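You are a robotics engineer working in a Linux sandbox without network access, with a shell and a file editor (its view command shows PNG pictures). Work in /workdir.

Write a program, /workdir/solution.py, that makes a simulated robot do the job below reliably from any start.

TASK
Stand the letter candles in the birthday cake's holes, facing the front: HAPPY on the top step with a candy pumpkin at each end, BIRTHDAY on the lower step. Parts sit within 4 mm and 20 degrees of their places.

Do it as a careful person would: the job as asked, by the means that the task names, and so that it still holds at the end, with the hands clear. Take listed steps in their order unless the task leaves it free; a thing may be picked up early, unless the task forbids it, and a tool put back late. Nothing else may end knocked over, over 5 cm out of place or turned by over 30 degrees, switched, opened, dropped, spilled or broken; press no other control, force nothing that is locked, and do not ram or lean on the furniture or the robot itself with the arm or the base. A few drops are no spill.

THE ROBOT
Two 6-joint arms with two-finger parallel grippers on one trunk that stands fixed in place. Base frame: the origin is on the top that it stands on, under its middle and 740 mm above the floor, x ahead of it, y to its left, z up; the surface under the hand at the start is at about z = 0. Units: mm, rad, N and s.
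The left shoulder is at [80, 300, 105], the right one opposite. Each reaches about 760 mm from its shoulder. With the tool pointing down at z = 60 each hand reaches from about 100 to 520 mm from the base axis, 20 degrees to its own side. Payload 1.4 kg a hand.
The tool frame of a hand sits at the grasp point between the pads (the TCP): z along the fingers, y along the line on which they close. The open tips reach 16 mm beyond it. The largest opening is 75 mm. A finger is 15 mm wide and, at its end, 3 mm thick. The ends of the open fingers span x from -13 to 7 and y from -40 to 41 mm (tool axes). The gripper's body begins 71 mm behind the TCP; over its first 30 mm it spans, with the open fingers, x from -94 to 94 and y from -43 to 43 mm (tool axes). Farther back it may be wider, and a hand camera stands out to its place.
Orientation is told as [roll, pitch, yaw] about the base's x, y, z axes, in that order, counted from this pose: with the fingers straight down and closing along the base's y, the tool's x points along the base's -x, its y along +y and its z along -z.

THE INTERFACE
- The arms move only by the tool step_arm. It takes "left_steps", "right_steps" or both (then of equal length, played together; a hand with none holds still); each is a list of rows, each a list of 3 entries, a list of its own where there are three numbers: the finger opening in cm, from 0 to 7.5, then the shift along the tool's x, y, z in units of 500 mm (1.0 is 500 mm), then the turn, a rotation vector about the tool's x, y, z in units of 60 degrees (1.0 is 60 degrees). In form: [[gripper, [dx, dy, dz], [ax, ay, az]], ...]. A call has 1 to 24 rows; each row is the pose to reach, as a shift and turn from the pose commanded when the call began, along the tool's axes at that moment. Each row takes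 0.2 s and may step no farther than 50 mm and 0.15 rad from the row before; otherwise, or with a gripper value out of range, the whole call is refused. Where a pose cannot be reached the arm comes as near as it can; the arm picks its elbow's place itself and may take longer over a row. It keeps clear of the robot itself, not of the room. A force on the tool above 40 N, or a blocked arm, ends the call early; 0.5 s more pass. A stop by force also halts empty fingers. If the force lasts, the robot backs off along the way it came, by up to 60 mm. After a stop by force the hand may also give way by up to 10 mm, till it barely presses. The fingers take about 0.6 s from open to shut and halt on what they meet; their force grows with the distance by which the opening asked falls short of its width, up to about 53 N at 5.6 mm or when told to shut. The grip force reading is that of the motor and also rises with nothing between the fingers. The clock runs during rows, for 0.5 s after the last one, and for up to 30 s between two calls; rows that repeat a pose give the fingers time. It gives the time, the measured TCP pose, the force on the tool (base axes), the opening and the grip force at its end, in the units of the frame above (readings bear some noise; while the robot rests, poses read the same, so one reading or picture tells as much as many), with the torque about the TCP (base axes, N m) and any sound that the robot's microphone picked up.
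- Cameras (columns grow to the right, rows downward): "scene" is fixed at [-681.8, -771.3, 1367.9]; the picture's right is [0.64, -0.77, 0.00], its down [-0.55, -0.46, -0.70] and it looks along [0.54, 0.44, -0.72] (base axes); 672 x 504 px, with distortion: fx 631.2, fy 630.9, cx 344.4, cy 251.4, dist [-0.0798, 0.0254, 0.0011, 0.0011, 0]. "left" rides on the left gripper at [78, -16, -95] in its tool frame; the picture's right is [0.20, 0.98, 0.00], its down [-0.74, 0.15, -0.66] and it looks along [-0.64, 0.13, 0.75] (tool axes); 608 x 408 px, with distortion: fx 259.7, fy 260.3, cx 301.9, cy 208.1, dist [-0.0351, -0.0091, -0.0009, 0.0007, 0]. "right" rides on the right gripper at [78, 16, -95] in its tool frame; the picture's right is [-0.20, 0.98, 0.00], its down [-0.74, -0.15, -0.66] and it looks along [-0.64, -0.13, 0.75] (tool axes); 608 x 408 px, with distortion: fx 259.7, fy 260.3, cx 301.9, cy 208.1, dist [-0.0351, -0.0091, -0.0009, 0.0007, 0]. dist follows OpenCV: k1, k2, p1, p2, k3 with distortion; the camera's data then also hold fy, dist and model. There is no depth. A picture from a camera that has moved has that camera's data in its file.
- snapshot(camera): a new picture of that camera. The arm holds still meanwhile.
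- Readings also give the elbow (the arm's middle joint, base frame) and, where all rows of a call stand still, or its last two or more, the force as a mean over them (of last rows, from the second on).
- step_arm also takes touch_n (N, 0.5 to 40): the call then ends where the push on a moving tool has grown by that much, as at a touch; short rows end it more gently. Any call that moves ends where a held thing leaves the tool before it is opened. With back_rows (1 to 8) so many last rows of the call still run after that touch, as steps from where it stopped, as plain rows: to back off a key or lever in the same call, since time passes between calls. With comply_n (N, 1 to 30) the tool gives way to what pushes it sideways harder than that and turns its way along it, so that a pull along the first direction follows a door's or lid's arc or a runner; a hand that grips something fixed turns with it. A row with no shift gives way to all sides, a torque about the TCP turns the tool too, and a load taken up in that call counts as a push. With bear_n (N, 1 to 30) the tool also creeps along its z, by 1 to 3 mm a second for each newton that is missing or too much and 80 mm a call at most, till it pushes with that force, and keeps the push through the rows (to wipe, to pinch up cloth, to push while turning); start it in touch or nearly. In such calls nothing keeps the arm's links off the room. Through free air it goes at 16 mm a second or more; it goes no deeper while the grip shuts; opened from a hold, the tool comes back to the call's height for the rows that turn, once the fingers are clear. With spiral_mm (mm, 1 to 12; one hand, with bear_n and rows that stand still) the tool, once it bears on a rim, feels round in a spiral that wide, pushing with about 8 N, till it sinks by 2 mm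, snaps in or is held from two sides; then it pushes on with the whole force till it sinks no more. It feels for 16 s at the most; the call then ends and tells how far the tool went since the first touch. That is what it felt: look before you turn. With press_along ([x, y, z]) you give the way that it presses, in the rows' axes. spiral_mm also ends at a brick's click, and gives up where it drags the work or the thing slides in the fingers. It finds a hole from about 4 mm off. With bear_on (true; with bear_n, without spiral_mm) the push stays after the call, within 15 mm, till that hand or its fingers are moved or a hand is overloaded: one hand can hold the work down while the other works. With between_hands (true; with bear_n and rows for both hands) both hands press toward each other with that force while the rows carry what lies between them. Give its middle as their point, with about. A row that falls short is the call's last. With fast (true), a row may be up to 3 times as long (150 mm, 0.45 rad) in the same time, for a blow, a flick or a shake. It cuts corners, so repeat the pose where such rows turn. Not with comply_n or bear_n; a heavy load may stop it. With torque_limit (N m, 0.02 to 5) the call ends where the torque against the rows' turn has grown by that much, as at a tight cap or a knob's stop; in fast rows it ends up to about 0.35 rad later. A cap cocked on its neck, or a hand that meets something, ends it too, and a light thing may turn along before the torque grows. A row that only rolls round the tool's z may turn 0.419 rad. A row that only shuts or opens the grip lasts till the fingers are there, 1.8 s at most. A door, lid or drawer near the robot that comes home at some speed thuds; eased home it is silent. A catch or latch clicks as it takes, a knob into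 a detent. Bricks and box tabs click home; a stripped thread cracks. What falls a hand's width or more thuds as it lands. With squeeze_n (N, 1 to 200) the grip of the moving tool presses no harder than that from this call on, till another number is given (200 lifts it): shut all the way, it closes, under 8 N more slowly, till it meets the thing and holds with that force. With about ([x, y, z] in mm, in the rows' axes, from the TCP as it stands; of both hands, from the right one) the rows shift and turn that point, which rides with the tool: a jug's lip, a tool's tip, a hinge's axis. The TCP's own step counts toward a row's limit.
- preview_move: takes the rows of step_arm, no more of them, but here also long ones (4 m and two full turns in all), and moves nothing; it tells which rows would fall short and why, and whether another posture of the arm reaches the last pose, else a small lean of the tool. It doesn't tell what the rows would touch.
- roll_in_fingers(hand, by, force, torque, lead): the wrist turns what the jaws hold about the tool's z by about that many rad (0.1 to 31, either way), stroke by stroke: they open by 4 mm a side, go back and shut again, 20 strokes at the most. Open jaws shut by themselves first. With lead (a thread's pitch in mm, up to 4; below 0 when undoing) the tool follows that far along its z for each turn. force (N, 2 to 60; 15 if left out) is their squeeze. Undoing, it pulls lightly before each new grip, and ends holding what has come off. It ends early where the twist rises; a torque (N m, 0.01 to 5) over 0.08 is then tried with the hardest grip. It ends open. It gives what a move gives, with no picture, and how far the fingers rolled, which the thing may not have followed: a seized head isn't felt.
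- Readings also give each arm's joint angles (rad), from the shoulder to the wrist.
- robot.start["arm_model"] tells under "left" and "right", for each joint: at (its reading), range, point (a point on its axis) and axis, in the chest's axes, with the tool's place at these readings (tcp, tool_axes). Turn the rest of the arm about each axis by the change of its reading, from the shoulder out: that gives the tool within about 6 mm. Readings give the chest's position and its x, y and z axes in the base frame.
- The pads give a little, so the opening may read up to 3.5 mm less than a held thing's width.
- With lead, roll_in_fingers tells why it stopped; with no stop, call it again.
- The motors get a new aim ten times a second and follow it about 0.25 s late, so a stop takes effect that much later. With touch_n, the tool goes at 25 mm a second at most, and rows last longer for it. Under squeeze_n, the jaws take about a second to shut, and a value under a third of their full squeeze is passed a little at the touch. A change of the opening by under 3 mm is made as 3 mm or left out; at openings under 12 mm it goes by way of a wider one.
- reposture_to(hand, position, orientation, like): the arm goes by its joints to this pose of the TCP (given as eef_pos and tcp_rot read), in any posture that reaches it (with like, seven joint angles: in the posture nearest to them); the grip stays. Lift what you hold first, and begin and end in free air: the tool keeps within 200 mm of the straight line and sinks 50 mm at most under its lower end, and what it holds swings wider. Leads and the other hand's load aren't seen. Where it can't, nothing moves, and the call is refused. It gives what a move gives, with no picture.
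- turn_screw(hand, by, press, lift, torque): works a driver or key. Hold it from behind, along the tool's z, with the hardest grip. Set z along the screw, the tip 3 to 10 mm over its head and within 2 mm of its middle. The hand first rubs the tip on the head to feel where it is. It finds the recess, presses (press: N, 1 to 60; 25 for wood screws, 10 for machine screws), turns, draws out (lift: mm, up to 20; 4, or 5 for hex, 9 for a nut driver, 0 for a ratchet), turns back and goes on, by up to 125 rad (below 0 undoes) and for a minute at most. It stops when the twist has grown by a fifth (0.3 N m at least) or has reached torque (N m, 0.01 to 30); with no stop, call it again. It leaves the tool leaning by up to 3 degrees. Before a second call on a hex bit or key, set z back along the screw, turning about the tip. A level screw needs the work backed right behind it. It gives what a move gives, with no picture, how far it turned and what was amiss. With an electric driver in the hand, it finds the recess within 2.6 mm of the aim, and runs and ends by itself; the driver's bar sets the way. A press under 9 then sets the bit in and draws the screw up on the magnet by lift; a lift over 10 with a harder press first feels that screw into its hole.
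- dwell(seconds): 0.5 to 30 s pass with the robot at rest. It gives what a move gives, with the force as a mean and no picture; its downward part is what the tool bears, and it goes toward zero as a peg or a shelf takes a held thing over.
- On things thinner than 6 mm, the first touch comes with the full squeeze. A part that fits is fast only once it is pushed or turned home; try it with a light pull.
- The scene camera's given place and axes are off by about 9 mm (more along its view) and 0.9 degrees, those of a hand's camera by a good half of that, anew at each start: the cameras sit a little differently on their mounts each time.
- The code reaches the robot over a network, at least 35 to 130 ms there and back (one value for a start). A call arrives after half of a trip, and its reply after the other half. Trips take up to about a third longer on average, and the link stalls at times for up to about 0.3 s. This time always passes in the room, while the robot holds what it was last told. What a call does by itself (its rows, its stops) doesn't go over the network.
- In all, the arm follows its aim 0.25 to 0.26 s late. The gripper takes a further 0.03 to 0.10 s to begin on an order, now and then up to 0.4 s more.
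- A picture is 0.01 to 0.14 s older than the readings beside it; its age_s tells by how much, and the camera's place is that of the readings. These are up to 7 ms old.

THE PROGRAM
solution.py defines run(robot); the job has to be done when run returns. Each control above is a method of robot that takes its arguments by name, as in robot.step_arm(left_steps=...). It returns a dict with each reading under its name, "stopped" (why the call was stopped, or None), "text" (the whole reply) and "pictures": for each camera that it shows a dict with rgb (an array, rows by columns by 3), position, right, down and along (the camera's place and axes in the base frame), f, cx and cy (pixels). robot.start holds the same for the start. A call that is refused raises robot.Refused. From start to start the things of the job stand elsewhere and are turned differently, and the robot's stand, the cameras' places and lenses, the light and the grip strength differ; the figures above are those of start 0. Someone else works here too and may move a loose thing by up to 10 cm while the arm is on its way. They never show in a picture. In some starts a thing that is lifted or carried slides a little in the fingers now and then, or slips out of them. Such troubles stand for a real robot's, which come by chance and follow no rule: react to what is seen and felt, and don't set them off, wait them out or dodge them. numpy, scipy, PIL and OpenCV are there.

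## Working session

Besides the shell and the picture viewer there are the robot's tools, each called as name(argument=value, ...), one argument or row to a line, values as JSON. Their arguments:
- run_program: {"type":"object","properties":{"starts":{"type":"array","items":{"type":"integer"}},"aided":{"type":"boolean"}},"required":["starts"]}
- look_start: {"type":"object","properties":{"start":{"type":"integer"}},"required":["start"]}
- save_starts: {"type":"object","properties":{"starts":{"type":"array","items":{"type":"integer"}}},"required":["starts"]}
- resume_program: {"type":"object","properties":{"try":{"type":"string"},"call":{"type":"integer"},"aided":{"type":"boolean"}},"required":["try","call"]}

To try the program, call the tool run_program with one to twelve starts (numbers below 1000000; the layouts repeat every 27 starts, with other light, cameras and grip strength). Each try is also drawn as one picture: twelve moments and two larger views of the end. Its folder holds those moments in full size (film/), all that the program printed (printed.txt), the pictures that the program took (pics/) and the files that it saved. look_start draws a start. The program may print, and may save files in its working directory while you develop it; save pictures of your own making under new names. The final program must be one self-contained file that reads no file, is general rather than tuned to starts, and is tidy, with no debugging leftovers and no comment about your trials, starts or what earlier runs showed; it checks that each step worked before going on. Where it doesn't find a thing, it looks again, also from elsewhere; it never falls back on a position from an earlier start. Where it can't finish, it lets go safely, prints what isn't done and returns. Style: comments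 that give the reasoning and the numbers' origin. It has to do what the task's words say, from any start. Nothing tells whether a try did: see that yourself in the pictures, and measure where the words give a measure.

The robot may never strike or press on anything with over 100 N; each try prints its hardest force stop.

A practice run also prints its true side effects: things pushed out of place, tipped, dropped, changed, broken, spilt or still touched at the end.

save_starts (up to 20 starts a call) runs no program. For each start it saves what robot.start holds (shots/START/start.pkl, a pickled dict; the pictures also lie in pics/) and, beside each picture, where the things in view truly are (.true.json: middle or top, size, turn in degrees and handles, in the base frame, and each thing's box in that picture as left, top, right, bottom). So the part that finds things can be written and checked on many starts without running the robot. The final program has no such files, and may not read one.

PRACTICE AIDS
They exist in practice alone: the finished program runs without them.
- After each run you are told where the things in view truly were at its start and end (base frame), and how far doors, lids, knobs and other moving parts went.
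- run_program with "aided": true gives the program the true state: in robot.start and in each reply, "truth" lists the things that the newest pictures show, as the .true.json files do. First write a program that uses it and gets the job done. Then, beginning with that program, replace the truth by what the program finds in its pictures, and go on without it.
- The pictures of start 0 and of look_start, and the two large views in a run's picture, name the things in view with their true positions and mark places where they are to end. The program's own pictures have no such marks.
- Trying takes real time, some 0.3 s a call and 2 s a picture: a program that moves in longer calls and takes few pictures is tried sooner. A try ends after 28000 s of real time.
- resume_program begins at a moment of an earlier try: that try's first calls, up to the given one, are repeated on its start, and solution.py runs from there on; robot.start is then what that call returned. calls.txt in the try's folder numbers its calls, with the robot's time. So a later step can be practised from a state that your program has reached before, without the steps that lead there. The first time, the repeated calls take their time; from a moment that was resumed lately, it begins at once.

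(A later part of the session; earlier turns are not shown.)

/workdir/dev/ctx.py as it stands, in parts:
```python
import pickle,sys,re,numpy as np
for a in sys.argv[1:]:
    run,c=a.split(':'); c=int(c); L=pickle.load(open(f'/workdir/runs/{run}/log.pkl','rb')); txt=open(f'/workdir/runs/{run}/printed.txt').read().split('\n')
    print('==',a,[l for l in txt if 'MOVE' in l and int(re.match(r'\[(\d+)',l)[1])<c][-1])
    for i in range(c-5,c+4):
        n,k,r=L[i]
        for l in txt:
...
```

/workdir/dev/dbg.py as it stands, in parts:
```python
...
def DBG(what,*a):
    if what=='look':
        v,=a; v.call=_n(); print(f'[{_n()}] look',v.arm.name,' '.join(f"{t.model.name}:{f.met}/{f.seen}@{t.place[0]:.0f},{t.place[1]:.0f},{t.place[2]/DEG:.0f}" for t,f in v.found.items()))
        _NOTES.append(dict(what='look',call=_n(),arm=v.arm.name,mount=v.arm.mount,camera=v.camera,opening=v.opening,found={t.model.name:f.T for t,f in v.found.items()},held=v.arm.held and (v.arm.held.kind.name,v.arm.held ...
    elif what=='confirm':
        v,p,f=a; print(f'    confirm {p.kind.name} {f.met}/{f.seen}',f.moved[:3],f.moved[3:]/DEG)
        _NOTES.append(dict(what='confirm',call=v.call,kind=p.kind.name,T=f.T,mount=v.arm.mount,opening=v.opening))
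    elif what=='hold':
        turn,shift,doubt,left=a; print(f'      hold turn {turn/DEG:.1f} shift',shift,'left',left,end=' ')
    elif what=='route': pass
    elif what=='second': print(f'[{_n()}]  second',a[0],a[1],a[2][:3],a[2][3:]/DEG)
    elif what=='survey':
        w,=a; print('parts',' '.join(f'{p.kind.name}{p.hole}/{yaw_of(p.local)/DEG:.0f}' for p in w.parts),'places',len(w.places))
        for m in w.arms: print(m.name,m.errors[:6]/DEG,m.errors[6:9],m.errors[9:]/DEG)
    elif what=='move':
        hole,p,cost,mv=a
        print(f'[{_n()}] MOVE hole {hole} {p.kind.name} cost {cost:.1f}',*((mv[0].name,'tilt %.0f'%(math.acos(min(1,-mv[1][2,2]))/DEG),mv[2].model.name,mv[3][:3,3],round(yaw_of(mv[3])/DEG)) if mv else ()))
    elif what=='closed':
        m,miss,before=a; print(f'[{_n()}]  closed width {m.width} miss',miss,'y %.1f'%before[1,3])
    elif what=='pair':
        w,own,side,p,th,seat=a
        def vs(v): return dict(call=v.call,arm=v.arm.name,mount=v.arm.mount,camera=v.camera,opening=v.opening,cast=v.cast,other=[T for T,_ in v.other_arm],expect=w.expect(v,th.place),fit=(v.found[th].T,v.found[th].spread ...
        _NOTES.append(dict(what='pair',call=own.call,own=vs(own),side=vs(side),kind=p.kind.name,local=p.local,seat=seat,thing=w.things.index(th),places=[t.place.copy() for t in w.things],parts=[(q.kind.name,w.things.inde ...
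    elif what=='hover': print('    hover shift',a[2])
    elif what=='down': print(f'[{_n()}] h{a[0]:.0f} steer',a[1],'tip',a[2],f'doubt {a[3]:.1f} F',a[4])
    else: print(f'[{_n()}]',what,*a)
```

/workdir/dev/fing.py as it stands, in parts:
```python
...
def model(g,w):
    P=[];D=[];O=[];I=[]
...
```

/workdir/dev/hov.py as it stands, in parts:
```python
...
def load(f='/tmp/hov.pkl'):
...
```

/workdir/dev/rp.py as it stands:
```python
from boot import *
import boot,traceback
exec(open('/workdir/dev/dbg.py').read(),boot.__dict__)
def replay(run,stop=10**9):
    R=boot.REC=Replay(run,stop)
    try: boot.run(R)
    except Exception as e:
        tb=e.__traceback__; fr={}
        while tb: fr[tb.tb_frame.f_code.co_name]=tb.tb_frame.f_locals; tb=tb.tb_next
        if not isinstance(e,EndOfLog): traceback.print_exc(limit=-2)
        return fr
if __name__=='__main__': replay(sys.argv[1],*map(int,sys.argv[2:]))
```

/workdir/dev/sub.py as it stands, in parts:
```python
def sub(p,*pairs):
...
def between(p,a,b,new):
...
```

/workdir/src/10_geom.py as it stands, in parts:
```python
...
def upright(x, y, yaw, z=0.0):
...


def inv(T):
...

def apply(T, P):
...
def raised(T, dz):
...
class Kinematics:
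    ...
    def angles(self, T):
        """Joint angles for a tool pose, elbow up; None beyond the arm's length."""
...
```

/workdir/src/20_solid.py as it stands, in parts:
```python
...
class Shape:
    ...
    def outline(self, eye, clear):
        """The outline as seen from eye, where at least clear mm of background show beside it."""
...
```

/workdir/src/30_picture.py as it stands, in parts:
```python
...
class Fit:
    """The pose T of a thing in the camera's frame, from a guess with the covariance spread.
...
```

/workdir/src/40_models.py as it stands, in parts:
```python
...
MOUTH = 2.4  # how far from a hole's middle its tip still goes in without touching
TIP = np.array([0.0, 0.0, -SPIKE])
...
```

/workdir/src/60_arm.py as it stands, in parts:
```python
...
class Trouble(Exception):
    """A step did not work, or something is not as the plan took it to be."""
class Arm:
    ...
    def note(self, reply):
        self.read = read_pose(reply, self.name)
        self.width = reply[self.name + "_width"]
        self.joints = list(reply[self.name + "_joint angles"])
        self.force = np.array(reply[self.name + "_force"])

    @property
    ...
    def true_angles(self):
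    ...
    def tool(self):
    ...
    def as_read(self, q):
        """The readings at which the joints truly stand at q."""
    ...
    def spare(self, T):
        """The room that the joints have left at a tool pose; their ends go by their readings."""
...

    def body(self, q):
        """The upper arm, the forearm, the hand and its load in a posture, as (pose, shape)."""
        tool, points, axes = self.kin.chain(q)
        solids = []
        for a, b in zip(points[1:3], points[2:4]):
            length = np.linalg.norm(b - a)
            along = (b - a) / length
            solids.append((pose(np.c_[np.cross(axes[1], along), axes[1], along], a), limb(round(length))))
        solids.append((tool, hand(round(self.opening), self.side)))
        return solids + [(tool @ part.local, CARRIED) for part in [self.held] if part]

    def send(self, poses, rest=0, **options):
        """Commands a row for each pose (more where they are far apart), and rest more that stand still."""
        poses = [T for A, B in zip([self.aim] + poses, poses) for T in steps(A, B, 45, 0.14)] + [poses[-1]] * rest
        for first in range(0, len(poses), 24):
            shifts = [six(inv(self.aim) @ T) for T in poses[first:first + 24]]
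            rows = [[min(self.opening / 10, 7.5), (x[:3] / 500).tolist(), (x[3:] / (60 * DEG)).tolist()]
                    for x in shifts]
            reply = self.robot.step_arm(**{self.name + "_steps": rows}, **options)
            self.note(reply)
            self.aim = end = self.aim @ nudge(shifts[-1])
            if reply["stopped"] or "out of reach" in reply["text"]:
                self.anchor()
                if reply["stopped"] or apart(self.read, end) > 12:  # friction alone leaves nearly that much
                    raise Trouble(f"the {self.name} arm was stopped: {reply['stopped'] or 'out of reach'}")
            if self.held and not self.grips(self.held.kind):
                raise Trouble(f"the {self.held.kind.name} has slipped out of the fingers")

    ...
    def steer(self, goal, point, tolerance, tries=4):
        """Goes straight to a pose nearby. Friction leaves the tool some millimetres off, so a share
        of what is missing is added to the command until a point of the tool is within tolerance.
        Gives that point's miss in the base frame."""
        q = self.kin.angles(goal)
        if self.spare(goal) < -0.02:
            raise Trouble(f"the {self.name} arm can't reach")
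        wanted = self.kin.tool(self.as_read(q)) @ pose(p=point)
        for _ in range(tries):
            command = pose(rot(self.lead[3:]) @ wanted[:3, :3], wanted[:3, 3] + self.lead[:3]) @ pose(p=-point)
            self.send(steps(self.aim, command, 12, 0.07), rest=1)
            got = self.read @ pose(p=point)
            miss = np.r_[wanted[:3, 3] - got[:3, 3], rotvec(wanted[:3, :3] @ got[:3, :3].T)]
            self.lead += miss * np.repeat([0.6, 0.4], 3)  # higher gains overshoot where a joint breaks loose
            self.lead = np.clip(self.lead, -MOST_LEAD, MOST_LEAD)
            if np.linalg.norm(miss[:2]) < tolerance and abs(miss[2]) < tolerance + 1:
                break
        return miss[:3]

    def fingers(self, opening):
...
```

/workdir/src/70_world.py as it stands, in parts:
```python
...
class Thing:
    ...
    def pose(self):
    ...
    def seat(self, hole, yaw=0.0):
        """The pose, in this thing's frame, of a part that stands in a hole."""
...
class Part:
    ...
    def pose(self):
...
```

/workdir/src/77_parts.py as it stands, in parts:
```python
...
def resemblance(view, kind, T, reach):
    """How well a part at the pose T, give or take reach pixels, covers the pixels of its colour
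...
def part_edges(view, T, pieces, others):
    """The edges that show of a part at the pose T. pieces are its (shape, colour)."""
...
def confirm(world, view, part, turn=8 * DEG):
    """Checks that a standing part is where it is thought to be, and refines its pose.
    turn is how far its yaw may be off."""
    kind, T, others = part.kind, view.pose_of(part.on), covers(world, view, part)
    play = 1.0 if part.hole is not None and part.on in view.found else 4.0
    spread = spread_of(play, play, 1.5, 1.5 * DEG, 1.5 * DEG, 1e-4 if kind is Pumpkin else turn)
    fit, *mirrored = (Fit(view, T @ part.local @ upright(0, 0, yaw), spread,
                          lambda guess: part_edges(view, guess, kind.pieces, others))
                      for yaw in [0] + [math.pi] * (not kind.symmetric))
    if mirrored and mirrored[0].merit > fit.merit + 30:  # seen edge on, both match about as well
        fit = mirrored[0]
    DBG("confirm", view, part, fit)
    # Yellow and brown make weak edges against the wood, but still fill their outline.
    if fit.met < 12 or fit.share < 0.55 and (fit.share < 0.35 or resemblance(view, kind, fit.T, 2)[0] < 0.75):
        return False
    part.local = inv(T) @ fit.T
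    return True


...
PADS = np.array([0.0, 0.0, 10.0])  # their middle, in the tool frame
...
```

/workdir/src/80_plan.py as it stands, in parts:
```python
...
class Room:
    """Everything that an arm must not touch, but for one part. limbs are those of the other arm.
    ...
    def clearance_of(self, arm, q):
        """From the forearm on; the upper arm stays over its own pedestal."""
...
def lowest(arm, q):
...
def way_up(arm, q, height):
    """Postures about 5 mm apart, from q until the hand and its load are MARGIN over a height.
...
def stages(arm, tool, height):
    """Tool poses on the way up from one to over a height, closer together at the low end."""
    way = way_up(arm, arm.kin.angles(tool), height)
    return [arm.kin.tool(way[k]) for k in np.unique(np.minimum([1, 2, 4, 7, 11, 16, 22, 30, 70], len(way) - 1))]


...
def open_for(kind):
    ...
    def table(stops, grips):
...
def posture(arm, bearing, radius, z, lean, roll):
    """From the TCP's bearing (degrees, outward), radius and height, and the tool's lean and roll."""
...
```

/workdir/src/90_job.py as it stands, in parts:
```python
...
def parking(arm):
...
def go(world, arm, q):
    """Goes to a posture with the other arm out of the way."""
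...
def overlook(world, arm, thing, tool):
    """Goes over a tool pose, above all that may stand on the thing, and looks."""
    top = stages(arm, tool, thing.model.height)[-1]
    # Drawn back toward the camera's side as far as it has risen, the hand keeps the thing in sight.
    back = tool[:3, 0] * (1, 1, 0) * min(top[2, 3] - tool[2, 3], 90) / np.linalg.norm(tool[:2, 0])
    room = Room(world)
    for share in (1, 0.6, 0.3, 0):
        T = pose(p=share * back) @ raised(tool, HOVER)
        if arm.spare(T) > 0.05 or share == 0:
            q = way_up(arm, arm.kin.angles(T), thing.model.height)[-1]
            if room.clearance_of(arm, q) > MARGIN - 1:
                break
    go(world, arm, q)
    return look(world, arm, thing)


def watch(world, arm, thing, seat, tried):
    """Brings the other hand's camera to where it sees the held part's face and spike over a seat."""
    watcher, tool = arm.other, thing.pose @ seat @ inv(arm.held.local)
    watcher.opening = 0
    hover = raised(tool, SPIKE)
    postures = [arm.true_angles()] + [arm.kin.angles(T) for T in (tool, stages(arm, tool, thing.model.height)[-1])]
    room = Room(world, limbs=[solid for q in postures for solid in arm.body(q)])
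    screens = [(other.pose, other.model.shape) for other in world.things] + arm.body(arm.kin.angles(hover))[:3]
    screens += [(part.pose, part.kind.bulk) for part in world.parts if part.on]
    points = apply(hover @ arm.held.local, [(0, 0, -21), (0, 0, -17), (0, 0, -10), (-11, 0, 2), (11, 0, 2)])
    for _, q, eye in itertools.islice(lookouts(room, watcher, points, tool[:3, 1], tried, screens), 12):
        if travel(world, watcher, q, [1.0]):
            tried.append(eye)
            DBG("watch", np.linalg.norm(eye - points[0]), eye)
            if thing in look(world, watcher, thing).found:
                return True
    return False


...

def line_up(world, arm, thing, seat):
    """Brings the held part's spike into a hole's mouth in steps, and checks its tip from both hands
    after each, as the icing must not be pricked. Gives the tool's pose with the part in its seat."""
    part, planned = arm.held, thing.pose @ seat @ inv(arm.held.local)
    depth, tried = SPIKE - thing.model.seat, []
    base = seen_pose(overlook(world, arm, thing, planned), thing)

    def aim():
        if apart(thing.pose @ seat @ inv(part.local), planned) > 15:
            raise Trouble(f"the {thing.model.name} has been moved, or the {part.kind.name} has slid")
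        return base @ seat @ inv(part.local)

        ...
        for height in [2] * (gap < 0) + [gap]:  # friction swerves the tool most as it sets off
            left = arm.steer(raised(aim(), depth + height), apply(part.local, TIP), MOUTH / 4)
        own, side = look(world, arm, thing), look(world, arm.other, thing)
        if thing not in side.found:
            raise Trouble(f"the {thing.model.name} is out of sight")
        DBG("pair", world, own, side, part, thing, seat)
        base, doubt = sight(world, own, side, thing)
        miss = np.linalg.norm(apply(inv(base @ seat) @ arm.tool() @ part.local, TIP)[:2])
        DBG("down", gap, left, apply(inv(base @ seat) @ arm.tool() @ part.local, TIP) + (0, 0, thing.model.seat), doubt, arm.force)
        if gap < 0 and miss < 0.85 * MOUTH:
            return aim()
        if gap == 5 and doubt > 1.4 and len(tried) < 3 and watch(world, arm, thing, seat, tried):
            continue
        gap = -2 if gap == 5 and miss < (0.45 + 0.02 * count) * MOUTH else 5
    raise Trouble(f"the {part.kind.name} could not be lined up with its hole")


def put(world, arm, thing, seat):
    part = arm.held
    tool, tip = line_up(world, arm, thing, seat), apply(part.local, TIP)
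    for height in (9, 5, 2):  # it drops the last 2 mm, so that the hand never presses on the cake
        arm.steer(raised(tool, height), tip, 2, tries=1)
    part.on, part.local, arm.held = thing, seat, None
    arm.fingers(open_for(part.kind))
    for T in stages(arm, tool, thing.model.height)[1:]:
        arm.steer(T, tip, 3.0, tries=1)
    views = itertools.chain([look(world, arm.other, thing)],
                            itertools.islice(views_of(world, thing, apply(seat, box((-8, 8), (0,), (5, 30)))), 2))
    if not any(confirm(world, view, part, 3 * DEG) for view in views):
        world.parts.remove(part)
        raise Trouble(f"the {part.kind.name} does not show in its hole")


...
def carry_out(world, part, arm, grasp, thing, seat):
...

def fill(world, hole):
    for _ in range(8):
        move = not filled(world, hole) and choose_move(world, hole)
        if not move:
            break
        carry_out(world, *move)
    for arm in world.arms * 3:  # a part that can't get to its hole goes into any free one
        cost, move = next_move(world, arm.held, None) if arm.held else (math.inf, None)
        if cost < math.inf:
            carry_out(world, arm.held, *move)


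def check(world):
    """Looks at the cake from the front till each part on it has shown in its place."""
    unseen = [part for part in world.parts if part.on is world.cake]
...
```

```bash
cd /workdir/dev; cat > fz.py <<'E'
import pickle,sys,numpy as np
np.set_printoptions(precision=1,suppress=True,linewidth=200)
rows=[]
for run in sys.argv[1:]:
    L=pickle.load(open(f'/workdir/runs/{run}/log.pkl','rb')); n=int(sys.argv[0] and 3)
    for i,(nm,k,r) in enumerate(L):
        if nm=='step_arm' and 'squeeze_n' in k:
            h='left' if 'left_steps' in k else 'right'
            if k[h+'_steps'][0][0]>0:
                j=i-1
                while L[j][0]=='step_arm': j-=1
                if i-j-1 in(3,4,5) and L[j-1][0]=='snapshot':
                    F=[L[j-2][2][h+'_force'][2]]+[L[m][2][h+'_force'][2] for m in range(j+1,i)]
                    Z=[L[j-2][2][h+'_eef_pos'][2]]+[L[m][2][h+'_eef_pos'][2] for m in range(j+1,i)]
                    rows.append((run,i,np.array(F),np.array(Z)-Z[0]))
print(len(rows))
n=len(rows[0][2]); F=np.array([r[2] for r in rows if len(r[2])==n]); Z=np.array([r[3] for r in rows if len(r[2])==n])
for name,X in(('F',F),('dF',F-F[:,:1]),('Z',Z)): print(name,'\n',np.percentile(X,[0,1,10,50,90,99,100],axis=0).T)
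for r in rows:
    if r[2].max()>4.3: print(r)
import collections
for run in sys.argv[1:]: print(run[-2:],np.round(np.mean([r[2][1:3].mean() for r in rows if r[0]==run]),1),end=' | ')
E
python fz.py $(ls ../runs | grep -E '^(021_|018_|015_)')
```

```text
387
F 
 [[-4.5 -4.  -2.3  2.2  3.5  4.7  8.3]
 [-3.3 -2.8  1.2  2.4  3.4  4.2 10.1]
 [-3.  -1.4  1.5  2.4  3.3  4.5 11. ]
 [-4.1 -3.2  1.   2.5  3.4  5.7 12.7]]
dF 
 [[ 0.   0.   0.   0.   0.   0.   0. ]
 [-6.6 -5.3 -1.4  0.1  4.8  7.1  8.6]
 [-5.8 -4.4 -1.2  0.2  4.7  6.8  8.6]
 [-7.2 -5.3 -1.3  0.2  4.2  7.5  8.7]]
Z 
 [[  0.    0.    0.    0.    0.    0.    0. ]
 [-12.9 -10.8  -8.8  -6.9  -5.4  -4.   -1.8]
 [-17.1 -14.5 -12.8 -11.1  -9.4  -8.1  -6.8]
 [-20.1 -18.1 -15.8 -14.1 -12.5 -11.   -8.6]]
('015_start28', 326, array([4.4, 3.9, 3.4, 2.2]), array([  0. ,  -7.4, -12.3, -14.6]))
('015_start31', 213, array([5. , 2.9, 0.8, 3.5]), array([  0. ,  -7.8, -11.8, -14. ]))
('015_start34', 262, array([4.7, 2.3, 2.7, 3.2]), array([  0. ,  -7.6, -12.9, -15.4]))
('015_start37', 67, array([5.1, 3.7, 4.2, 3.9]), array([  0. ,  -8.2, -11.1, -13.6]))
('015_start37', 261, array([3.3, 4.5, 3.3, 3.5]), array([  0. ,  -6.2,  -9.4, -13.8]))
('015_start37', 413, array([1.8, 3. , 3.3, 7.8]), array([  0. ,  -6.8, -11. , -14.1]))
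('018_start13', 457, array([-1.7,  3.3,  3.5,  4.7]), array([  0. ,  -8.2, -12.8, -16. ]))
('018_start14', 129, array([4.6, 3.8, 3.4, 2.5]), array([  0. ,  -7.5, -10.1, -12.7]))
('018_start14', 183, array([4.4, 0.8, 5.1, 4. ]), array([  0. ,  -7.9, -11.4, -14.5]))
('018_start16', 951, array([ 5.4,  9.4, 11. , 12.7]), array([  0. ,  -7.4, -10.7, -14.1]))
('018_start28', 238, array([-4.2,  3.6,  4.4,  4.5]), array([  0. ,  -7.1, -11.4, -13.5]))
('018_start28', 300, array([-2.5,  4. ,  4.5,  3.4]), array([  0. ,  -5.4,  -9.3, -11.5]))
('018_start28', 730, array([3.1, 3.5, 1.5, 5.6]), array([  0. ,  -8.6, -15.4, -15.8]))
('018_start39', 1041, array([ 1.9, -1.7,  2.5,  4.4]), array([  0. ,  -2.8,  -7.6, -12.8]))
('021_start17', 718, array([4.4, 2.4, 2.6, 2.1]), array([  0. ,  -8.1, -11.9, -15. ]))
('021_start20', 491, array([2.8, 3.1, 5.8, 9. ]), array([  0. ,  -7. , -10.7, -13.2]))
('021_start21', 1286, array([8.3, 2.8, 2.7, 3.2]), array([  0. , -12.9, -17.1, -20.1]))
('021_start23', 452, array([4.5, 3.9, 2.9, 3. ]), array([  0. ,  -6.1,  -9.8, -13.4]))
('021_start23', 517, array([4.5, 3.3, 2.3, 3.4]), array([  0. ,  -8.1, -13.3, -18.2]))
('021_start23', 711, array([ 1.6, 10.1,  1.5,  2.4]), array([  0. ,  -1.8, -12.8, -16.3]))
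('021_start24', 337, array([4.3, 4.1, 4.8, 3.2]), array([  0. ,  -6.4,  -9.7, -12.8]))
('021_start8', 605, array([2.6, 2. , 2.9, 6. ]), array([  0. ,  -7.7, -10.9, -17. ]))
28 2.8 | 30 2.3 | 31 2.1 | 34 2.3 | 37 2.8 | 39 2.7 | 13 2.4 | 14 2.0 | 16 2.9 | 28 2.4 | 31 2.2 | 39 1.3 | 11 2.4 | 15 2.1 | 16 2.5 | 17 2.5 | 18 2.2 | 20 2.3 | 21 2.3 | 22 2.4 | 23 2.7 | 24 2.5 | t5 2.1 | t8 2.2 | 
```

```bash
cd /workdir/runs; awk '/^\[6[6-9][0-9]\]|^\[70[0-9]\]|^\[71[0-9]\]/{p=1} /^\[72/{p=0} p' 021_start23/printed.txt | grep -E 'MOVE|h-?[0-9]+ steer|closed' | cut -c1-200; echo; awk '/^\[12[3-8][0-9]\]/{p=1} /^\[129/{p=0} p' 021_start21/printed.txt | grep -E 'MOVE|h-?[0-9]+ steer|closed' | cut -c1-200; cd ../dev; python ctx.py 021_start23:711 021_start21:1286 | cut -c1-200
```

```text
[661]  closed width 8.4 miss [-0.3 -0.6  0. ] y 0.7
      hold turn 0.5 shift [ 0.8 -0.7] left [-0.8  0.2] [686] h12 steer [-0.6  0.1  1.4] tip [ 2.4  1.3 10.9] doubt 0.3 F [4.4 7.3 0.8]
      hold turn 0.4 shift [ 0.9 -0.7] left [-0.6  0.1] [692] h5 steer [0.2 0.6 1. ] tip [0.8 0.9 4.6] doubt 0.3 F [-2.  -4.7 -3.7]
      hold turn 0.6 shift [ 0.9 -0.7] left [-0.5  0.3] [697] h5 steer [-0.1  0.  -0.4] tip [0.1 0.6 5.5] doubt 0.3 F [-2.2 -4.4 -3.3]
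      hold turn 0.1 shift [ 1.1 -0.9] left [-0.7  0.1] [707] h-2 steer [ 0.2 -0.7 -0.4] tip [-0.9 -0.4 -1.5] doubt 0.2 F [1.8 2.2 1.6]
[718] MOVE hole 9 R cost 11.7 left tilt 8 cake [-51. -44.  62.] 0

      hold turn -1.2 shift [-0.7 -0.7] left [0.1 0.4] [1246] h12 steer [ 0.3  0.4 -1.1] tip [-1.3  1.7 14.7] doubt 0.6 F [-2.5  1.7  0.5]
      hold turn -0.5 shift [-0.8 -0.9] left [-0.4  0.5] [1252] h5 steer [-1.1  1.1  1. ] tip [0.2 1.2 4.5] doubt 0.7 F [-1.9  1.4 -2.5]
      hold turn -0.5 shift [-0.9 -0.8] left [-0.4  0. ] [1258] h5 steer [ 1.1 -0.3 -0.1] tip [ 0.  -1.7  4.7] doubt 0.7 F [ 5.4 -2.8  1. ]
      hold turn 0.0 shift [-1.  -0.8] left [-0.2  0.2] [1264] h5 steer [-0.3  0.1 -0.5] tip [-0.   0.3  5.7] doubt 0.7 F [ 0.8 -0.1  2.6]
      hold turn 1.7 shift [-1.4 -1. ] left [-0.   1.4] [1269] h-2 steer [-0.1 -0.2  0.3] tip [ 2.  -0.3 -1.2] doubt 0.6 F [-2.1  1.7 -0.1]
      hold turn 1.7 shift [-1.3 -1. ] left [0.  0.4] [1275] h5 steer [-1.1  0.1 -0.5] tip [-1.1  0.8  4. ] doubt 0.7 F [ 4.9 -2.8  1. ]
      hold turn 2.8 shift [-1.4 -1.1] left [0.6 0.8] [1282] h-2 steer [ 0.3 -0.1 -1. ] tip [1.2 0.3 0.4] doubt 0.3 F [ 1.9 -1.9  8.3]
== 021_start23:711 [647] MOVE hole 8 I cost 11.7 right tilt 32 cake [-85. -44.  62.] 0
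      hold turn 0.1 shift [ 1.1 -0.9] left [-0.7  0.1] [707] h-2 steer [ 0.2 -0.7 -0.4] tip [-0.9 -0.4 -1.5] doubt 0.2 F [1.8 2.2 1.6]
708 right [278.7, 181.3, 113.3] [3.1, 4.4, 10.1] 8.4 row [ 4.4 -0.2  5.8] [52.0]
709 right [279.7, 180.5, 102.3] [-0.7, -1.3, 1.5] 8.4 row [ 4.3 -0.2  6.1] [52.0]
710 right [278.8, 181.0, 98.8] [2.2, 2.7, 2.4] 8.4 row [0.7 0.2 2.2] [52.0]
711 right [279.1, 180.9, 99.0] [-0.2, -2.6, -0.4] 24.4 row [0. 0. 0.] [52.0]
712 right [280.8, 184.6, 110.3] [-5.1, -9.2, -2.0] 24.4 row [-5.5 -0.4 -7.2] [52.0]
713 right [280.2, 182.5, 118.5] [-4.0, -8.9, -3.5] 24.4 row [-3.5  1.  -8.5] [52.0]
714 right [280.3, 182.8, 134.7] [-6.4, -10.0, -4.7] 24.4 row [ -7.9   0.5 -12.8] [52.0]
== 021_start21:1286 [1207] MOVE hole 12 D cost 24.7 left tilt 20 block [-84.  40.  28.] 120
      hold turn 2.8 shift [-1.4 -1.1] left [0.6 0.8] [1282] h-2 steer [ 0.3 -0.1 -1. ] tip [1.2 0.3 0.4] doubt 0.3 F [ 1.9 -1.9  8.3]
1283 left [330.9, 123.5, 61.4] [2.4, -0.8, 2.8] 8.7 row [ 4.8  0.7 12.3] [52.0]
1284 left [331.2, 124.2, 57.2] [0.3, 0.5, 2.7] 8.7 row [0.4 0.5 4.7] [52.0]
1285 left [331.1, 123.9, 54.2] [-4.4, 3.6, 3.2] 8.7 row [0.3 0.2 3.5] [52.0]
1286 left [330.8, 123.6, 54.7] [0.3, 0.3, -0.1] 23.5 row [0. 0. 0.] [52.0]
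1287 left [337.8, 123.4, 60.0] [-3.3, 1.9, -1.3] 23.5 row [-4.2  0.2 -6.6] [52.0]
1288 left [334.3, 125.9, 68.8] [-0.4, 0.1, -3.5] 23.5 row [ -1.9   1.7 -11.2] [52.0]
1289 left [334.6, 125.5, 86.5] [0.2, -0.3, -3.5] 23.5 row [ -5.7  -0.5 -15.9] [52.0]
```

```bash
cd /workdir; rm -rf src_old21; cp -r src src_old21; cd dev; cat > /tmp/e1.py <<'E'
import sys; sys.path.insert(0,'/workdir/dev')
from sub import *
between('77_parts.py','    fit, *mirrored = (Fit(','    part.local = inv(T) @ fit.T','''    fits = [Fit(view, T @ part.local @ upright(0, 0, yaw), spread,
                lambda guess: part_edges(view, guess, kind.pieces, others))
            for yaw in [0] + [math.pi] * (not kind.symmetric)]
    overlaps = [resemblance(view, kind, fit.T, 2)[0] if fit.met else 0.0 for fit in fits]
    # Seen edge on, a letter and its mirror image match about as well, so edges and area must agree.
    mirrored = fits[-1].merit > fits[0].merit + 30 and overlaps[-1] > overlaps[0] + 0.01
    fit, overlap = fits[mirrored], overlaps[mirrored]
    DBG("confirm", view, part, fit, mirrored)
    # Yellow and brown make weak edges against the wood, but still fill their outline.
    if fit.met < 12 or fit.share < (0.35 if overlap > 0.75 else 0.55):
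        return False
''')
sub('77_parts.py',('mirrored = fits[-1].merit > fits[0].merit + 30 and overlaps[-1] > overlaps[0] + 0.01','mirrored = int(fits[-1].merit > fits[0].merit + 30 and overlaps[-1] > overlaps[0] + 0.01)'))
sub('/workdir/dev/dbg.py',("v,p,f=a; print(f'    confirm {p.kind.name}","v,p,f,mir=a; print(f'    confirm {\"FLIPPED \" if mir else \"\"}{p.kind.name}"))
sub('60_arm.py',('''    def body(self, q):''','''    def reach(self, T):
        """The joint angles for a tool pose that has to be reached."""
        if self.spare(T) < -0.02:
            raise Trouble(f"the {self.name} arm can't reach")
        return self.kin.angles(T)

    def body(self, q):'''),
('''        q = self.kin.angles(goal)
        if self.spare(goal) < -0.02:
            raise Trouble(f"the {self.name} arm can't reach")
        wanted = self.kin.tool(self.as_read(q)) @ pose(p=point)
''','''        wanted = self.kin.tool(self.as_read(self.reach(goal))) @ pose(p=point)
'''),
('''            reply = self.robot.step_arm(**{self.name + "_steps": rows}, **options)
''','''            try:
                reply = self.robot.step_arm(**{self.name + "_steps": rows}, **options)
            except self.robot.Refused as refusal:
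                raise Trouble(f"a move of the {self.name} arm was refused: {refusal}") from refusal
'''),
('''        self.force = np.array(reply[self.name + "_force"])
''','''        self.push = reply[self.name + "_force"][2]  # upward, on the tool
'''))
sub('80_plan.py',('way = way_up(arm, arm.kin.angles(tool), height)','way = way_up(arm, arm.reach(tool), height)'))
sub('90_job.py',('q = way_up(arm, arm.kin.angles(T), thing.model.height)[-1]','q = way_up(arm, arm.reach(T), thing.model.height)[-1]'),
('''    postures = [arm.true_angles()] + [arm.kin.angles(T) for T in (tool, stages(arm, tool, thing.model.height)[-1])]
''','''    postures = [arm.true_angles(), arm.reach(tool), way_up(arm, arm.reach(tool), thing.model.height)[-1]]
'''),
('arm.body(arm.kin.angles(hover))[:3]','arm.body(arm.reach(hover))[:3]'),
('doubt, arm.force)','doubt, arm.push)'),
('''        if gap < 0 and miss < 0.85 * MOUTH:
            return aim()''','''        if gap < 0 and miss < 0.85 * MOUTH and sink(arm, aim(), depth):
            return aim()'''),
('''def line_up(world, arm, thing, seat):
    """Brings the held part's spike into a hole's mouth in steps, and checks its tip from both hands
    after each, as the icing must not be pricked. Gives the tool's pose with the part in its seat."""
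''','''def sink(arm, tool, depth):
    """Lets the spike down from the mouth of its hole, and tells whether it got to the bottom. It ends
    3 mm short, and the part drops the rest, so that the hand never presses on the cake."""
    for height in np.linspace(depth - 5, 3, 5):
        arm.steer(raised(tool, height), apply(arm.held.local, TIP), 2.0, tries=1)
        DBG("sink", round(height), arm.push)
        # Friction alone reads up to 4.5 N on the way down, and each millimetre of a blocked step adds 1.5 N.
        if arm.push > 5.5:
            return height < 7
    return True


def insert(world, arm, thing, seat):
    """Brings the held part's spike into a hole in steps, and checks its tip from both hands after
    each, as the icing must not be pricked. Gives the tool's pose with the part in its seat."""
'''),
('''    tool, tip = line_up(world, arm, thing, seat), apply(part.local, TIP)
    for height in (9, 5, 2):  # it drops the last 2 mm, so that the hand never presses on the cake
        arm.steer(raised(tool, height), tip, 2, tries=1)
    part.on, part.local, arm.held = thing, seat, None
    arm.fingers(open_for(part.kind))
    for T in stages(arm, tool, thing.model.height)[1:]:
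''','''    tool, tip = insert(world, arm, thing, seat), apply(part.local, TIP)
    part.on, part.local, arm.held = thing, seat, None
    arm.fingers(open_for(part.kind))
    for T in stages(arm, tool, thing.model.height)[1:]:
'''),
('''def fill(world, hole):''','''def lay_down(world, arm):
    """The last resort for a part that no hole takes: it is let go just over a clear spot of the table."""
    room = Room(world, limbs=arm.other.body(parking(arm.other)))
    spots = [posture(arm, bearing, radius, 80, 19, 0) for bearing in range(75, -61, -15) for radius in (250, 330, 410)]
    go(world, arm, max((q for q in spots if arm.kin.spare(q) > 0.1), key=lambda q: room.clearance_of(arm, q)))
    arm.steer(raised(arm.tool(), 3 - lowest(arm, arm.true_angles())), PADS, 3.0, tries=2)
    world.parts.remove(arm.held)
    arm.held = None
    arm.fingers(50)


def fill(world, hole):'''),
('''            carry_out(world, arm.held, *move)
''','''            carry_out(world, arm.held, *move)
    for arm in world.arms:
        if arm.held:
            lay_down(world, arm)
'''))
E
python /tmp/e1.py && sh build.sh && grep -n "def fill" -A18 ../src/90_job.py; cat x_probe.py | head -40
```

```text
297:def fill(world, hole):
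298-    for _ in range(8):
299-        move = not filled(world, hole) and choose_move(world, hole)
300-        if not move:
301-            break
302-        carry_out(world, *move)
303-    for arm in world.arms * 3:  # a part that can't get to its hole goes into any free one
304-        cost, move = next_move(world, arm.held, None) if arm.held else (math.inf, None)
305-        if cost < math.inf:
306-            carry_out(world, arm.held, *move)
307-    for arm in world.arms:
308-        if arm.held:
309-            lay_down(world, arm)
310-
311-
312-def check(world):
313-    """Looks at the cake from the front till each part on it has shown in its place."""
314-    unseen = [part for part in world.parts if part.on is world.cake]
315-    for view in itertools.islice(views_of(world, world.cake, Cake.holes + 20 * UP), 4):


def run(robot):
    R = read_pose(robot.start, 'left')[:3, :3]
    def show(tag, r):
        T=[(t['name'][:8],t['centre'],t['yaw'],t['tilt']) for t in r.get('truth') or [] if ('pumpkin' in t['name'] or 'block' in t['name'] or 'letter r' in t['name'] or 'letter b' in t['name']) and t['centre'][1]>250]
        print(tag, r['time_s'], r['left_eef_pos'], r['left_force'], r['left_width'], (r['stopped'] or '')[:20], T)
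    def mv(d, n=3, rest=3):
        x = R.T @ np.array(d, float)
        rows = [[0, (x * min(k + 1, n) / n / 500).tolist(), [0, 0, 0]] for k in range(n + rest)]
        show(d, robot.step_arm(left_steps=rows))
    show('s', robot.start)
    show('d', robot.dwell(seconds=5))
    for k in range(8): mv((4, 1, 0), 6, 6)
    show('d', robot.dwell(seconds=10))
    for k in range(8): mv((0, 0, 4))
    robot.snapshot(camera='left')
```

```bash
cd /workdir/dev; OMP_NUM_THREADS=1 timeout 500 python rp.py 021_start20 150 2>&1 | tail -22 | cut -c1-180
```

```text
[30] MOVE hole 1 H cost 24.3 right tilt 20 cake [-68.  42. 108.] 0
[33] look right block:52/59@292,-406,83
    confirm H 74/79 [-0.5  1.4 -0.1] [-0.7  0.3  0.1]
[38] look right block:42/49@292,-406,83
    confirm H 78/83 [-0.9 -0.3 -0.4] [ 0.7 -0.2  0.2]
[44]  closed width 8.6 miss [-0.2 -0.1  0.1] y 0.5
[53] look right cake:85/85@233,-17,-172 block:50/50@296,284,95 block:51/52@293,-407,83
[54] watch 205.41053356900767 [194.4 119.1 145.4]
[55] look left cake:44/52@233,-16,-172
[61] look right cake:47/47@233,-17,-172
[62] look left cake:50/54@233,-16,-172
      hold turn 0.0 shift [ 0.7 -1.7] left [-0.6 -0.2] [62] h12 steer [ 0.  -0.1  0.2] tip [ 0.8  2.4 16.6] doubt 0.1 F 3.4
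[67] look right cake:47/47@233,-16,-172
[68] look left cake:51/55@233,-16,-172
      hold turn 0.7 shift [ 0.6 -1.7] left [-0.2  0.1] [68] h5 steer [ 0.1 -0.7 -0.6] tip [-0.6  0.8  6.3] doubt 0.3 F 2.1
[76] look right cake:46/46@233,-16,-172
[77] look left cake:48/51@234,-16,-172
      hold turn 1.5 shift [ 0.6 -1.8] left [-0.2  0.1] [77] h-2 steer [-0.2  0.3 -0.2] tip [ 0.7 -0.  -2.4] doubt 0.0 F 2.9
[78] sink 13 1.5
[79] sink 10 2.9
[80] sink 8 0.4
Trying again: the H has slipped out of the fingers
```

run_program(
  starts=[106,107,88,93,81,83,84,85,87,90,91,82],
  aided=false,
)

```text
start 106: the simulator could not run this start; take another

start 107: the simulator could not run this start; take another

start 88: the program ran to its end; ended at 2247 s after 1037 calls; force stops 0; side effects: none; picture: runs/022_start88/film.png
truly, at the start (base frame, mm): birthday cake middle [343.0, -14.0, 52.0], turned 179.0 degrees; candy pumpkin middle [441.0, 284.0, 31.0], turned -83.0 degrees; letter h candle middle [327.0, -300.0, 37.0], turned -118.0 degrees; letter a candle middle [360.0, 396.0, 37.0], turned -87.0 degrees; letter p candle middle [384.0, -379.0, 37.0], turned -113.0 degrees; letter p candle middle [361.0, 228.0, 37.0], turned -80.0 degrees; letter y candle middle [421.0, -274.0, 37.0], turned -102.0 degrees; candy pumpkin middle [290.0, -406.0, 31.0], turned -118.0 degrees; letter b candle middle [361.0, 284.0, 37.0], turned -87.0 degrees; letter i candle middle [366.0, -432.0, 37.0], turned -113.0 degrees; letter r candle middle [441.0, 340.0, 37.0], turned -80.0 degrees; letter t candle middle [345.0, -247.0, 37.0], turned -102.0 degrees; letter h candle middle [402.0, -326.0, 37.0], turned -118.0 degrees; letter d candle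 middle [361.0, 340.0, 37.0], turned -87.0 degrees; letter a candle middle [441.0, 228.0, 37.0], turned -94.0 degrees; letter y candle middle [440.0, 396.0, 37.0], turned -80.0 degrees
truly, at the end (base frame, mm): birthday cake middle [343.0, -14.0, 52.0], turned 179.0 degrees; candy pumpkin middle [240.0, -53.0, 111.0], turned -83.0 degrees; letter h candle middle [412.0, -56.0, 117.0], turned 179.0 degrees; letter a candle middle [260.0, 31.0, 71.0], turned 179.0 degrees; letter p candle middle [344.0, -56.0, 117.0], turned 179.0 degrees; letter p candle middle [310.0, -55.0, 117.0], turned 178.0 degrees; letter y candle middle [224.0, 31.0, 71.0], turned 173.0 degrees; candy pumpkin middle [443.0, -57.0, 111.0], turned -71.0 degrees; letter b candle middle [464.0, 28.0, 71.0], turned 179.0 degrees; letter i candle middle [430.0, 28.0, 71.0], turned 179.0 degrees; letter r candle middle [393.0, 28.0, 71.0], turned 179.0 degrees; letter t candle middle [360.0, 30.0, 71.0], turned 179.0 degrees; letter h candle middle [326.0, 31.0, 71.0], turned 179.0 degrees; letter d candle middle [294.0, 30.0, 71.0], turned 180.0 degrees; letter a candle middle [378.0, -57.0, 117.0], turned 180.0 degrees; letter y candle middle [273.0, -56.0, 117.0], turned 179.0 degrees

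start 93: the simulator could not run this start; take another

start 81: the simulator could not run this start; take another

start 83: the simulator could not run this start; take another

start 84: the simulator could not run this start; take another

start 85: the simulator could not run this start; take another

start 87: the program ran to its end; ended at 3220 s after 1431 calls; force stops 0; side effects: none; picture: runs/022_start87/film.png
truly, at the start (base frame, mm): birthday cake middle [367.0, -82.0, 52.0], turned -88.0 degrees; candy pumpkin middle [430.0, 259.0, 31.0], turned -65.0 degrees; letter h candle middle [378.0, -385.0, 37.0], turned -99.0 degrees; letter a candle middle [320.0, 341.0, 37.0], turned -69.0 degrees; letter p candle middle [458.0, -441.0, 37.0], turned -94.0 degrees; letter p candle middle [371.0, 181.0, 37.0], turned -62.0 degrees; letter y candle middle [458.0, -329.0, 37.0], turned -83.0 degrees; candy pumpkin middle [378.0, -497.0, 31.0], turned -99.0 degrees; letter b candle middle [354.0, 235.0, 37.0], turned -69.0 degrees; letter i candle middle [458.0, -497.0, 37.0], turned -94.0 degrees; letter r candle middle [413.0, 312.0, 37.0], turned -62.0 degrees; letter t candle middle [378.0, -329.0, 37.0], turned -83.0 degrees; letter h candle middle [458.0, -385.0, 37.0], turned -99.0 degrees; letter d candle middle [337.0, 288.0, 37.0], turned -69.0 degrees; letter a candle middle [447.0, 206.0, 37.0], turned -76.0 degrees; letter y candle middle [396.0, 366.0, 37.0], turned -62.0 degrees
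truly, at the end (base frame, mm): birthday cake middle [367.0, -82.0, 52.0], turned -88.0 degrees; candy pumpkin middle [405.0, 22.0, 111.0], turned -50.0 degrees; letter h candle middle [406.0, -14.0, 117.0], turned -90.0 degrees; letter a candle middle [406.0, -45.0, 117.0], turned -86.0 degrees; letter p candle middle [407.0, -79.0, 117.0], turned -84.0 degrees; letter p candle middle [408.0, -113.0, 117.0], turned -84.0 degrees; letter y candle middle [325.0, -202.0, 71.0], turned -88.0 degrees; candy pumpkin middle [410.0, -182.0, 110.0], turned 21.0 degrees; letter b candle middle [318.0, 38.0, 71.0], turned -88.0 degrees; letter i candle middle [318.0, 2.0, 71.0], turned -88.0 degrees; letter r candle middle [321.0, -30.0, 71.0], turned -89.0 degrees; letter t candle middle [322.0, -64.0, 71.0], turned -88.0 degrees; letter h candle middle [322.0, -101.0, 71.0], turned -90.0 degrees; letter d candle middle [324.0, -132.0, 71.0], turned -88.0 degrees; letter a candle middle [325.0, -169.0, 71.0], turned -88.0 degrees; letter y candle middle [409.0, -147.0, 117.0], turned -87.0 degrees

start 90: the simulator could not run this start; take another

start 91: the simulator could not run this start; take another

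start 82: the simulator could not run this start; take another
```

```bash
cd /workdir/runs; ls -d 022*; for d in 022*; do echo $d $(ls $d | tr '\n' ' '); done; df -h /workdir /tmp | cat; du -sh /workdir/runs; free -m; grep -hE "Trying|Stopped|Not done|All 15|FLIP|calls " 022*/printed.txt; grep -h sink 022*/printed.txt | awk '{if ($4>4.5) print}'
```

```text
022_start106
022_start107
022_start81
022_start82
022_start83
022_start84
022_start85
022_start87
022_start88
022_start90
022_start91
022_start93
022_start106 pics printed.txt solution.py
022_start107 pics printed.txt solution.py
022_start81 pics printed.txt solution.py
022_start82 pics printed.txt solution.py
022_start83 pics printed.txt solution.py
022_start84 pics printed.txt solution.py
022_start85 pics printed.txt solution.py
022_start87 calls.txt film film.png log.pkl notes.pkl pics printed.txt solution.py
022_start88 calls.txt film film.png log.pkl notes.pkl pics printed.txt solution.py
022_start90 pics printed.txt solution.py
022_start91 pics printed.txt solution.py
022_start93 pics printed.txt solution.py
Filesystem      Size  Used Avail Use% Mounted on
/dev/vda        252G  4.7G   77G   6% /
/dev/vda        252G  4.7G   77G   6% /
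2.7G	/workdir/runs
               total        used        free      shared  buff/cache   available
Mem:            3984         308        3752          13          95        3676
Swap:              0           0           0
All 15 parts stand in their holes.
calls 1432 real 8147 cpu 476
All 15 parts stand in their holes.
calls 1038 real 5997 cpu 366
```

```bash
cd /workdir/runs; for d in 022*; do echo $d pics $(ls $d/pics | wc -l) printed $(wc -c < $d/printed.txt) first $(stat -c %y $d/solution.py | cut -c12-19) last $(ls -t --time-style=full-iso -l $d/pics | sed -n 2p | awk '{print $7}' | cut -c1-8) $(stat -c %y $d/printed.txt | cut -c12-19); done; tail -c 600 022_start106/printed.txt; echo; tail -c 400 022_start82/printed.txt; grep -h "^calls " 021*/printed.txt
```

```text
022_start106 pics 24 printed 471 first 15:41:01 last 00:00:00 15:44:06
022_start107 pics 26 printed 491 first 15:40:37 last 00:00:00 15:53:44
022_start81 pics 26 printed 419 first 15:40:15 last 00:00:00 15:43:51
022_start82 pics 22 printed 364 first 15:41:05 last 00:00:00 15:43:42
022_start83 pics 26 printed 462 first 15:40:15 last 00:00:00 15:43:53
022_start84 pics 24 printed 452 first 15:40:59 last 00:00:00 15:44:08
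022_start85 pics 24 printed 397 first 15:40:40 last 00:00:00 15:44:01
022_start87 pics 540 printed 33872 first 15:41:03 last 00:00:00 17:56:56
022_start88 pics 418 printed 28989 first 15:40:36 last 00:00:00 17:20:35
022_start90 pics 26 printed 572 first 15:40:14 last 00:00:00 15:43:45
022_start91 pics 24 printed 500 first 15:40:38 last 00:00:00 15:43:56
022_start93 pics 26 printed 439 first 15:40:15 last 00:00:00 15:43:57
[6] look left block:74/74@373,395,89
[8] look left cake:149/153@335,78,-14
[10] look left cake:158/161@336,79,-14
[12] look left cake:121/122@330,71,-15 block:72/81@386,-264,81
[15] look right cake:92/95@329,71,-15 block:63/63@385,-264,81
[17] look right cake:188/201@328,70,-15 block:60/60@384,-264,81
[19] look right cake:209/224@328,70,-15 block:59/59@383,-264,81
[21] look right cake:200/203@329,71,-15 block:59/59@383,-264,81
[23] look right block:42/43@383,-264,81

[6] look left 
[8] look left 
[10] look left cake:154/198@377,27,-86
[12] look left cake:163/186@376,28,-86
[15] look right block:65/67@401,-311,96
[17] look right cake:123/153@379,29,-86 block:63/64@400,-303,97
[19] look right cake:187/216@379,28,-86 block:50/50@399,-304,97
[21] look right cake:159/184@379,27,-86 block:51/53@398,-306,97 block:73/77@368,373,103
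calls 1397 real 3758 cpu 494
calls 1063 real 2830 cpu 344
calls 1013 real 2687 cpu 303
calls 1079 real 2837 cpu 300
calls 1140 real 2994 cpu 368
calls 1125 real 3177 cpu 366
calls 1569 real 3969 cpu 484
calls 1018 real 2687 cpu 309
calls 1160 real 2984 cpu 327
calls 1124 real 2901 cpu 329
calls 1095 real 2909 cpu 321
calls 1174 real 3263 cpu 394
```

```bash
dmesg 2>&1 | tail -8 | cut -c1-200; ps aux --sort=-rss | head -6 | cut -c1-160; uptime; cd /workdir/runs; ls -l --time-style=full-iso 022_start106/pics | tail -4; tail -c 200 022_start107/printed.txt; tail -c 200 022_start90/printed.txt
```

```text
bash: line 221: dmesg: command not found
USER       PID %CPU %MEM    VSZ   RSS TTY      STAT START   TIME COMMAND
root         1  0.6  0.3  68348 14156 ?        S<Ll 08:01   3:51 /process_api --firecracker-init --addr 0.0.0.0:2024 --max-ws-buffer-size 32768 --block-local-co
agent    30122  0.0  0.1   7112  4228 ?        R    18:01   0:00 ps aux --sort=-rss
agent      448  0.0  0.0   6032  3524 ?        Ss   08:01   0:01 bash /dev/fd/3
agent    30124  0.0  0.0   7696  3364 ?        S    18:01   0:00 cut -c1-160
 18:01:05 up  9:59,  0 users,  load average: 0.00, 0.06, 0.07
-rw-r--r-- 1 agent agent    277 1970-01-01 00:00:00.000000000 +0000 026_right.json
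-rw-r--r-- 1 agent agent 336058 1970-01-01 00:00:00.000000000 +0000 026_right.png
-rw-r--r-- 1 agent agent    275 1970-01-01 00:00:00.000000000 +0000 029_right.json
-rw-r--r-- 1 agent agent 337462 1970-01-01 00:00:00.000000000 +0000 029_right.png
ook right cake:173/175@281,-78,-95 block:52/53@367,264,86
[21] look right cake:150/158@281,-78,-95 block:73/76@367,264,86
[23] look right block:70/72@310,-407,67
[26] look left block:46/46@368,263,86
18,103
[21] look right cake:212/233@350,106,-94 block:57/59@386,459,81 block:70/70@357,-219,102
[23] look right block:63/63@358,-219,102 cake:137/142@350,106,-94
[26] look left block:40/41@386,459,81
```

run_program(
  starts=[106,82],
  aided=true,
)

```text
start 106: the program ran to its end; ended at 124 s after 55 calls; force stops 0; side effects: candle h on the floor; picture: runs/023_start106/film.png
truly, at the start (base frame, mm): birthday cake middle [330.0, 71.0, 52.0], turned -14.0 degrees; candy pumpkin middle [408.0, 359.0, 31.0], turned -84.0 degrees; letter h candle middle [355.0, -230.0, 37.0], turned -107.0 degrees; letter a candle middle [331.0, 473.0, 37.0], turned -88.0 degrees; letter p candle middle [427.0, -296.0, 37.0], turned -102.0 degrees; letter p candle middle [327.0, 305.0, 37.0], turned -81.0 degrees; letter y candle middle [442.0, -185.0, 37.0], turned -91.0 degrees; candy pumpkin middle [340.0, -341.0, 31.0], turned -107.0 degrees; letter b candle middle [328.0, 361.0, 37.0], turned -88.0 degrees; letter i candle middle [419.0, -352.0, 37.0], turned -102.0 degrees; letter r candle middle [410.0, 415.0, 37.0], turned -81.0 degrees; letter t candle middle [363.0, -174.0, 37.0], turned -91.0 degrees; letter h candle middle [435.0, -241.0, 37.0], turned -107.0 degrees; letter d candle middle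 [330.0, 417.0, 37.0], turned -88.0 degrees; letter a candle middle [407.0, 303.0, 37.0], turned -95.0 degrees; letter y candle middle [411.0, 471.0, 37.0], turned -81.0 degrees
truly, at the end (base frame, mm): birthday cake middle [330.0, 71.0, 52.0], turned -14.0 degrees; candy pumpkin middle [408.0, 359.0, 31.0], turned -84.0 degrees; letter a candle middle [331.0, 473.0, 37.0], turned -88.0 degrees; letter p candle middle [427.0, -296.0, 37.0], turned -102.0 degrees; letter p candle middle [327.0, 305.0, 37.0], turned -81.0 degrees; letter y candle middle [442.0, -185.0, 37.0], turned -91.0 degrees; candy pumpkin middle [340.0, -341.0, 31.0], turned -107.0 degrees; letter b candle middle [328.0, 361.0, 37.0], turned -88.0 degrees; letter i candle middle [419.0, -352.0, 37.0], turned -102.0 degrees; letter r candle middle [410.0, 415.0, 37.0], turned -81.0 degrees; letter h candle middle [435.0, -241.0, 37.0], turned -107.0 degrees; letter d candle middle [330.0, 417.0, 37.0], turned -88.0 degrees; letter a candle middle [407.0, 303.0, 37.0], turned -95.0 degrees; letter y candle middle [411.0, 471.0, 37.0], turned -81.0 degrees; candle block middle [369.0, 388.0, 14.0], turned -91.0 degrees; topper block middle [391.0, -263.0, 14.0], turned -98.0 degrees

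start 82: the program ran to its end; ended at 128 s after 58 calls; force stops 0; side effects: candle h on the floor; picture: runs/023_start82/film.png
truly, at the start (base frame, mm): birthday cake middle [380.0, 25.0, 52.0], turned -86.0 degrees; candy pumpkin middle [403.0, 349.0, 30.0], turned 42.0 degrees; letter h candle middle [352.0, -284.0, 37.0], turned -93.0 degrees; letter a candle middle [313.0, 444.0, 37.0], turned -74.0 degrees; letter p candle middle [438.0, -331.0, 37.0], turned -88.0 degrees; letter p candle middle [350.0, 280.0, 37.0], turned -67.0 degrees; letter y candle middle [426.0, -220.0, 37.0], turned -77.0 degrees; candy pumpkin middle [364.0, -395.0, 31.0], turned -93.0 degrees; letter b candle middle [338.0, 335.0, 37.0], turned -74.0 degrees; letter i candle middle [444.0, -387.0, 37.0], turned -88.0 degrees; letter r candle middle [404.0, 407.0, 37.0], turned -67.0 degrees; letter t candle middle [347.0, -228.0, 37.0], turned -77.0 degrees; letter h candle middle [432.0, -276.0, 37.0], turned -93.0 degrees; letter d candle middle [326.0, 389.0, 37.0], turned -74.0 degrees; letter a candle middle [428.0, 298.0, 37.0], turned -81.0 degrees; letter y candle middle [391.0, 462.0, 37.0], turned -67.0 degrees
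truly, at the end (base frame, mm): birthday cake middle [380.0, 25.0, 52.0], turned -86.0 degrees; candy pumpkin middle [392.0, 347.0, 30.0], turned 42.0 degrees; letter a candle middle [313.0, 444.0, 37.0], turned -74.0 degrees; letter p candle middle [438.0, -331.0, 37.0], turned -88.0 degrees; letter p candle middle [350.0, 280.0, 37.0], turned -67.0 degrees; letter y candle middle [426.0, -220.0, 37.0], turned -77.0 degrees; candy pumpkin middle [364.0, -395.0, 31.0], turned -93.0 degrees; letter b candle middle [338.0, 335.0, 37.0], turned -74.0 degrees; letter i candle middle [444.0, -387.0, 37.0], turned -88.0 degrees; letter r candle middle [404.0, 407.0, 37.0], turned -67.0 degrees; letter t candle middle [347.0, -228.0, 37.0], turned -77.0 degrees; letter h candle middle [432.0, -276.0, 37.0], turned -93.0 degrees; letter d candle middle [326.0, 389.0, 37.0], turned -74.0 degrees; letter a candle middle [428.0, 298.0, 37.0], turned -81.0 degrees; letter y candle middle [391.0, 462.0, 37.0], turned -67.0 degrees; candle block middle [371.0, 371.0, 14.0], turned -77.0 degrees
```

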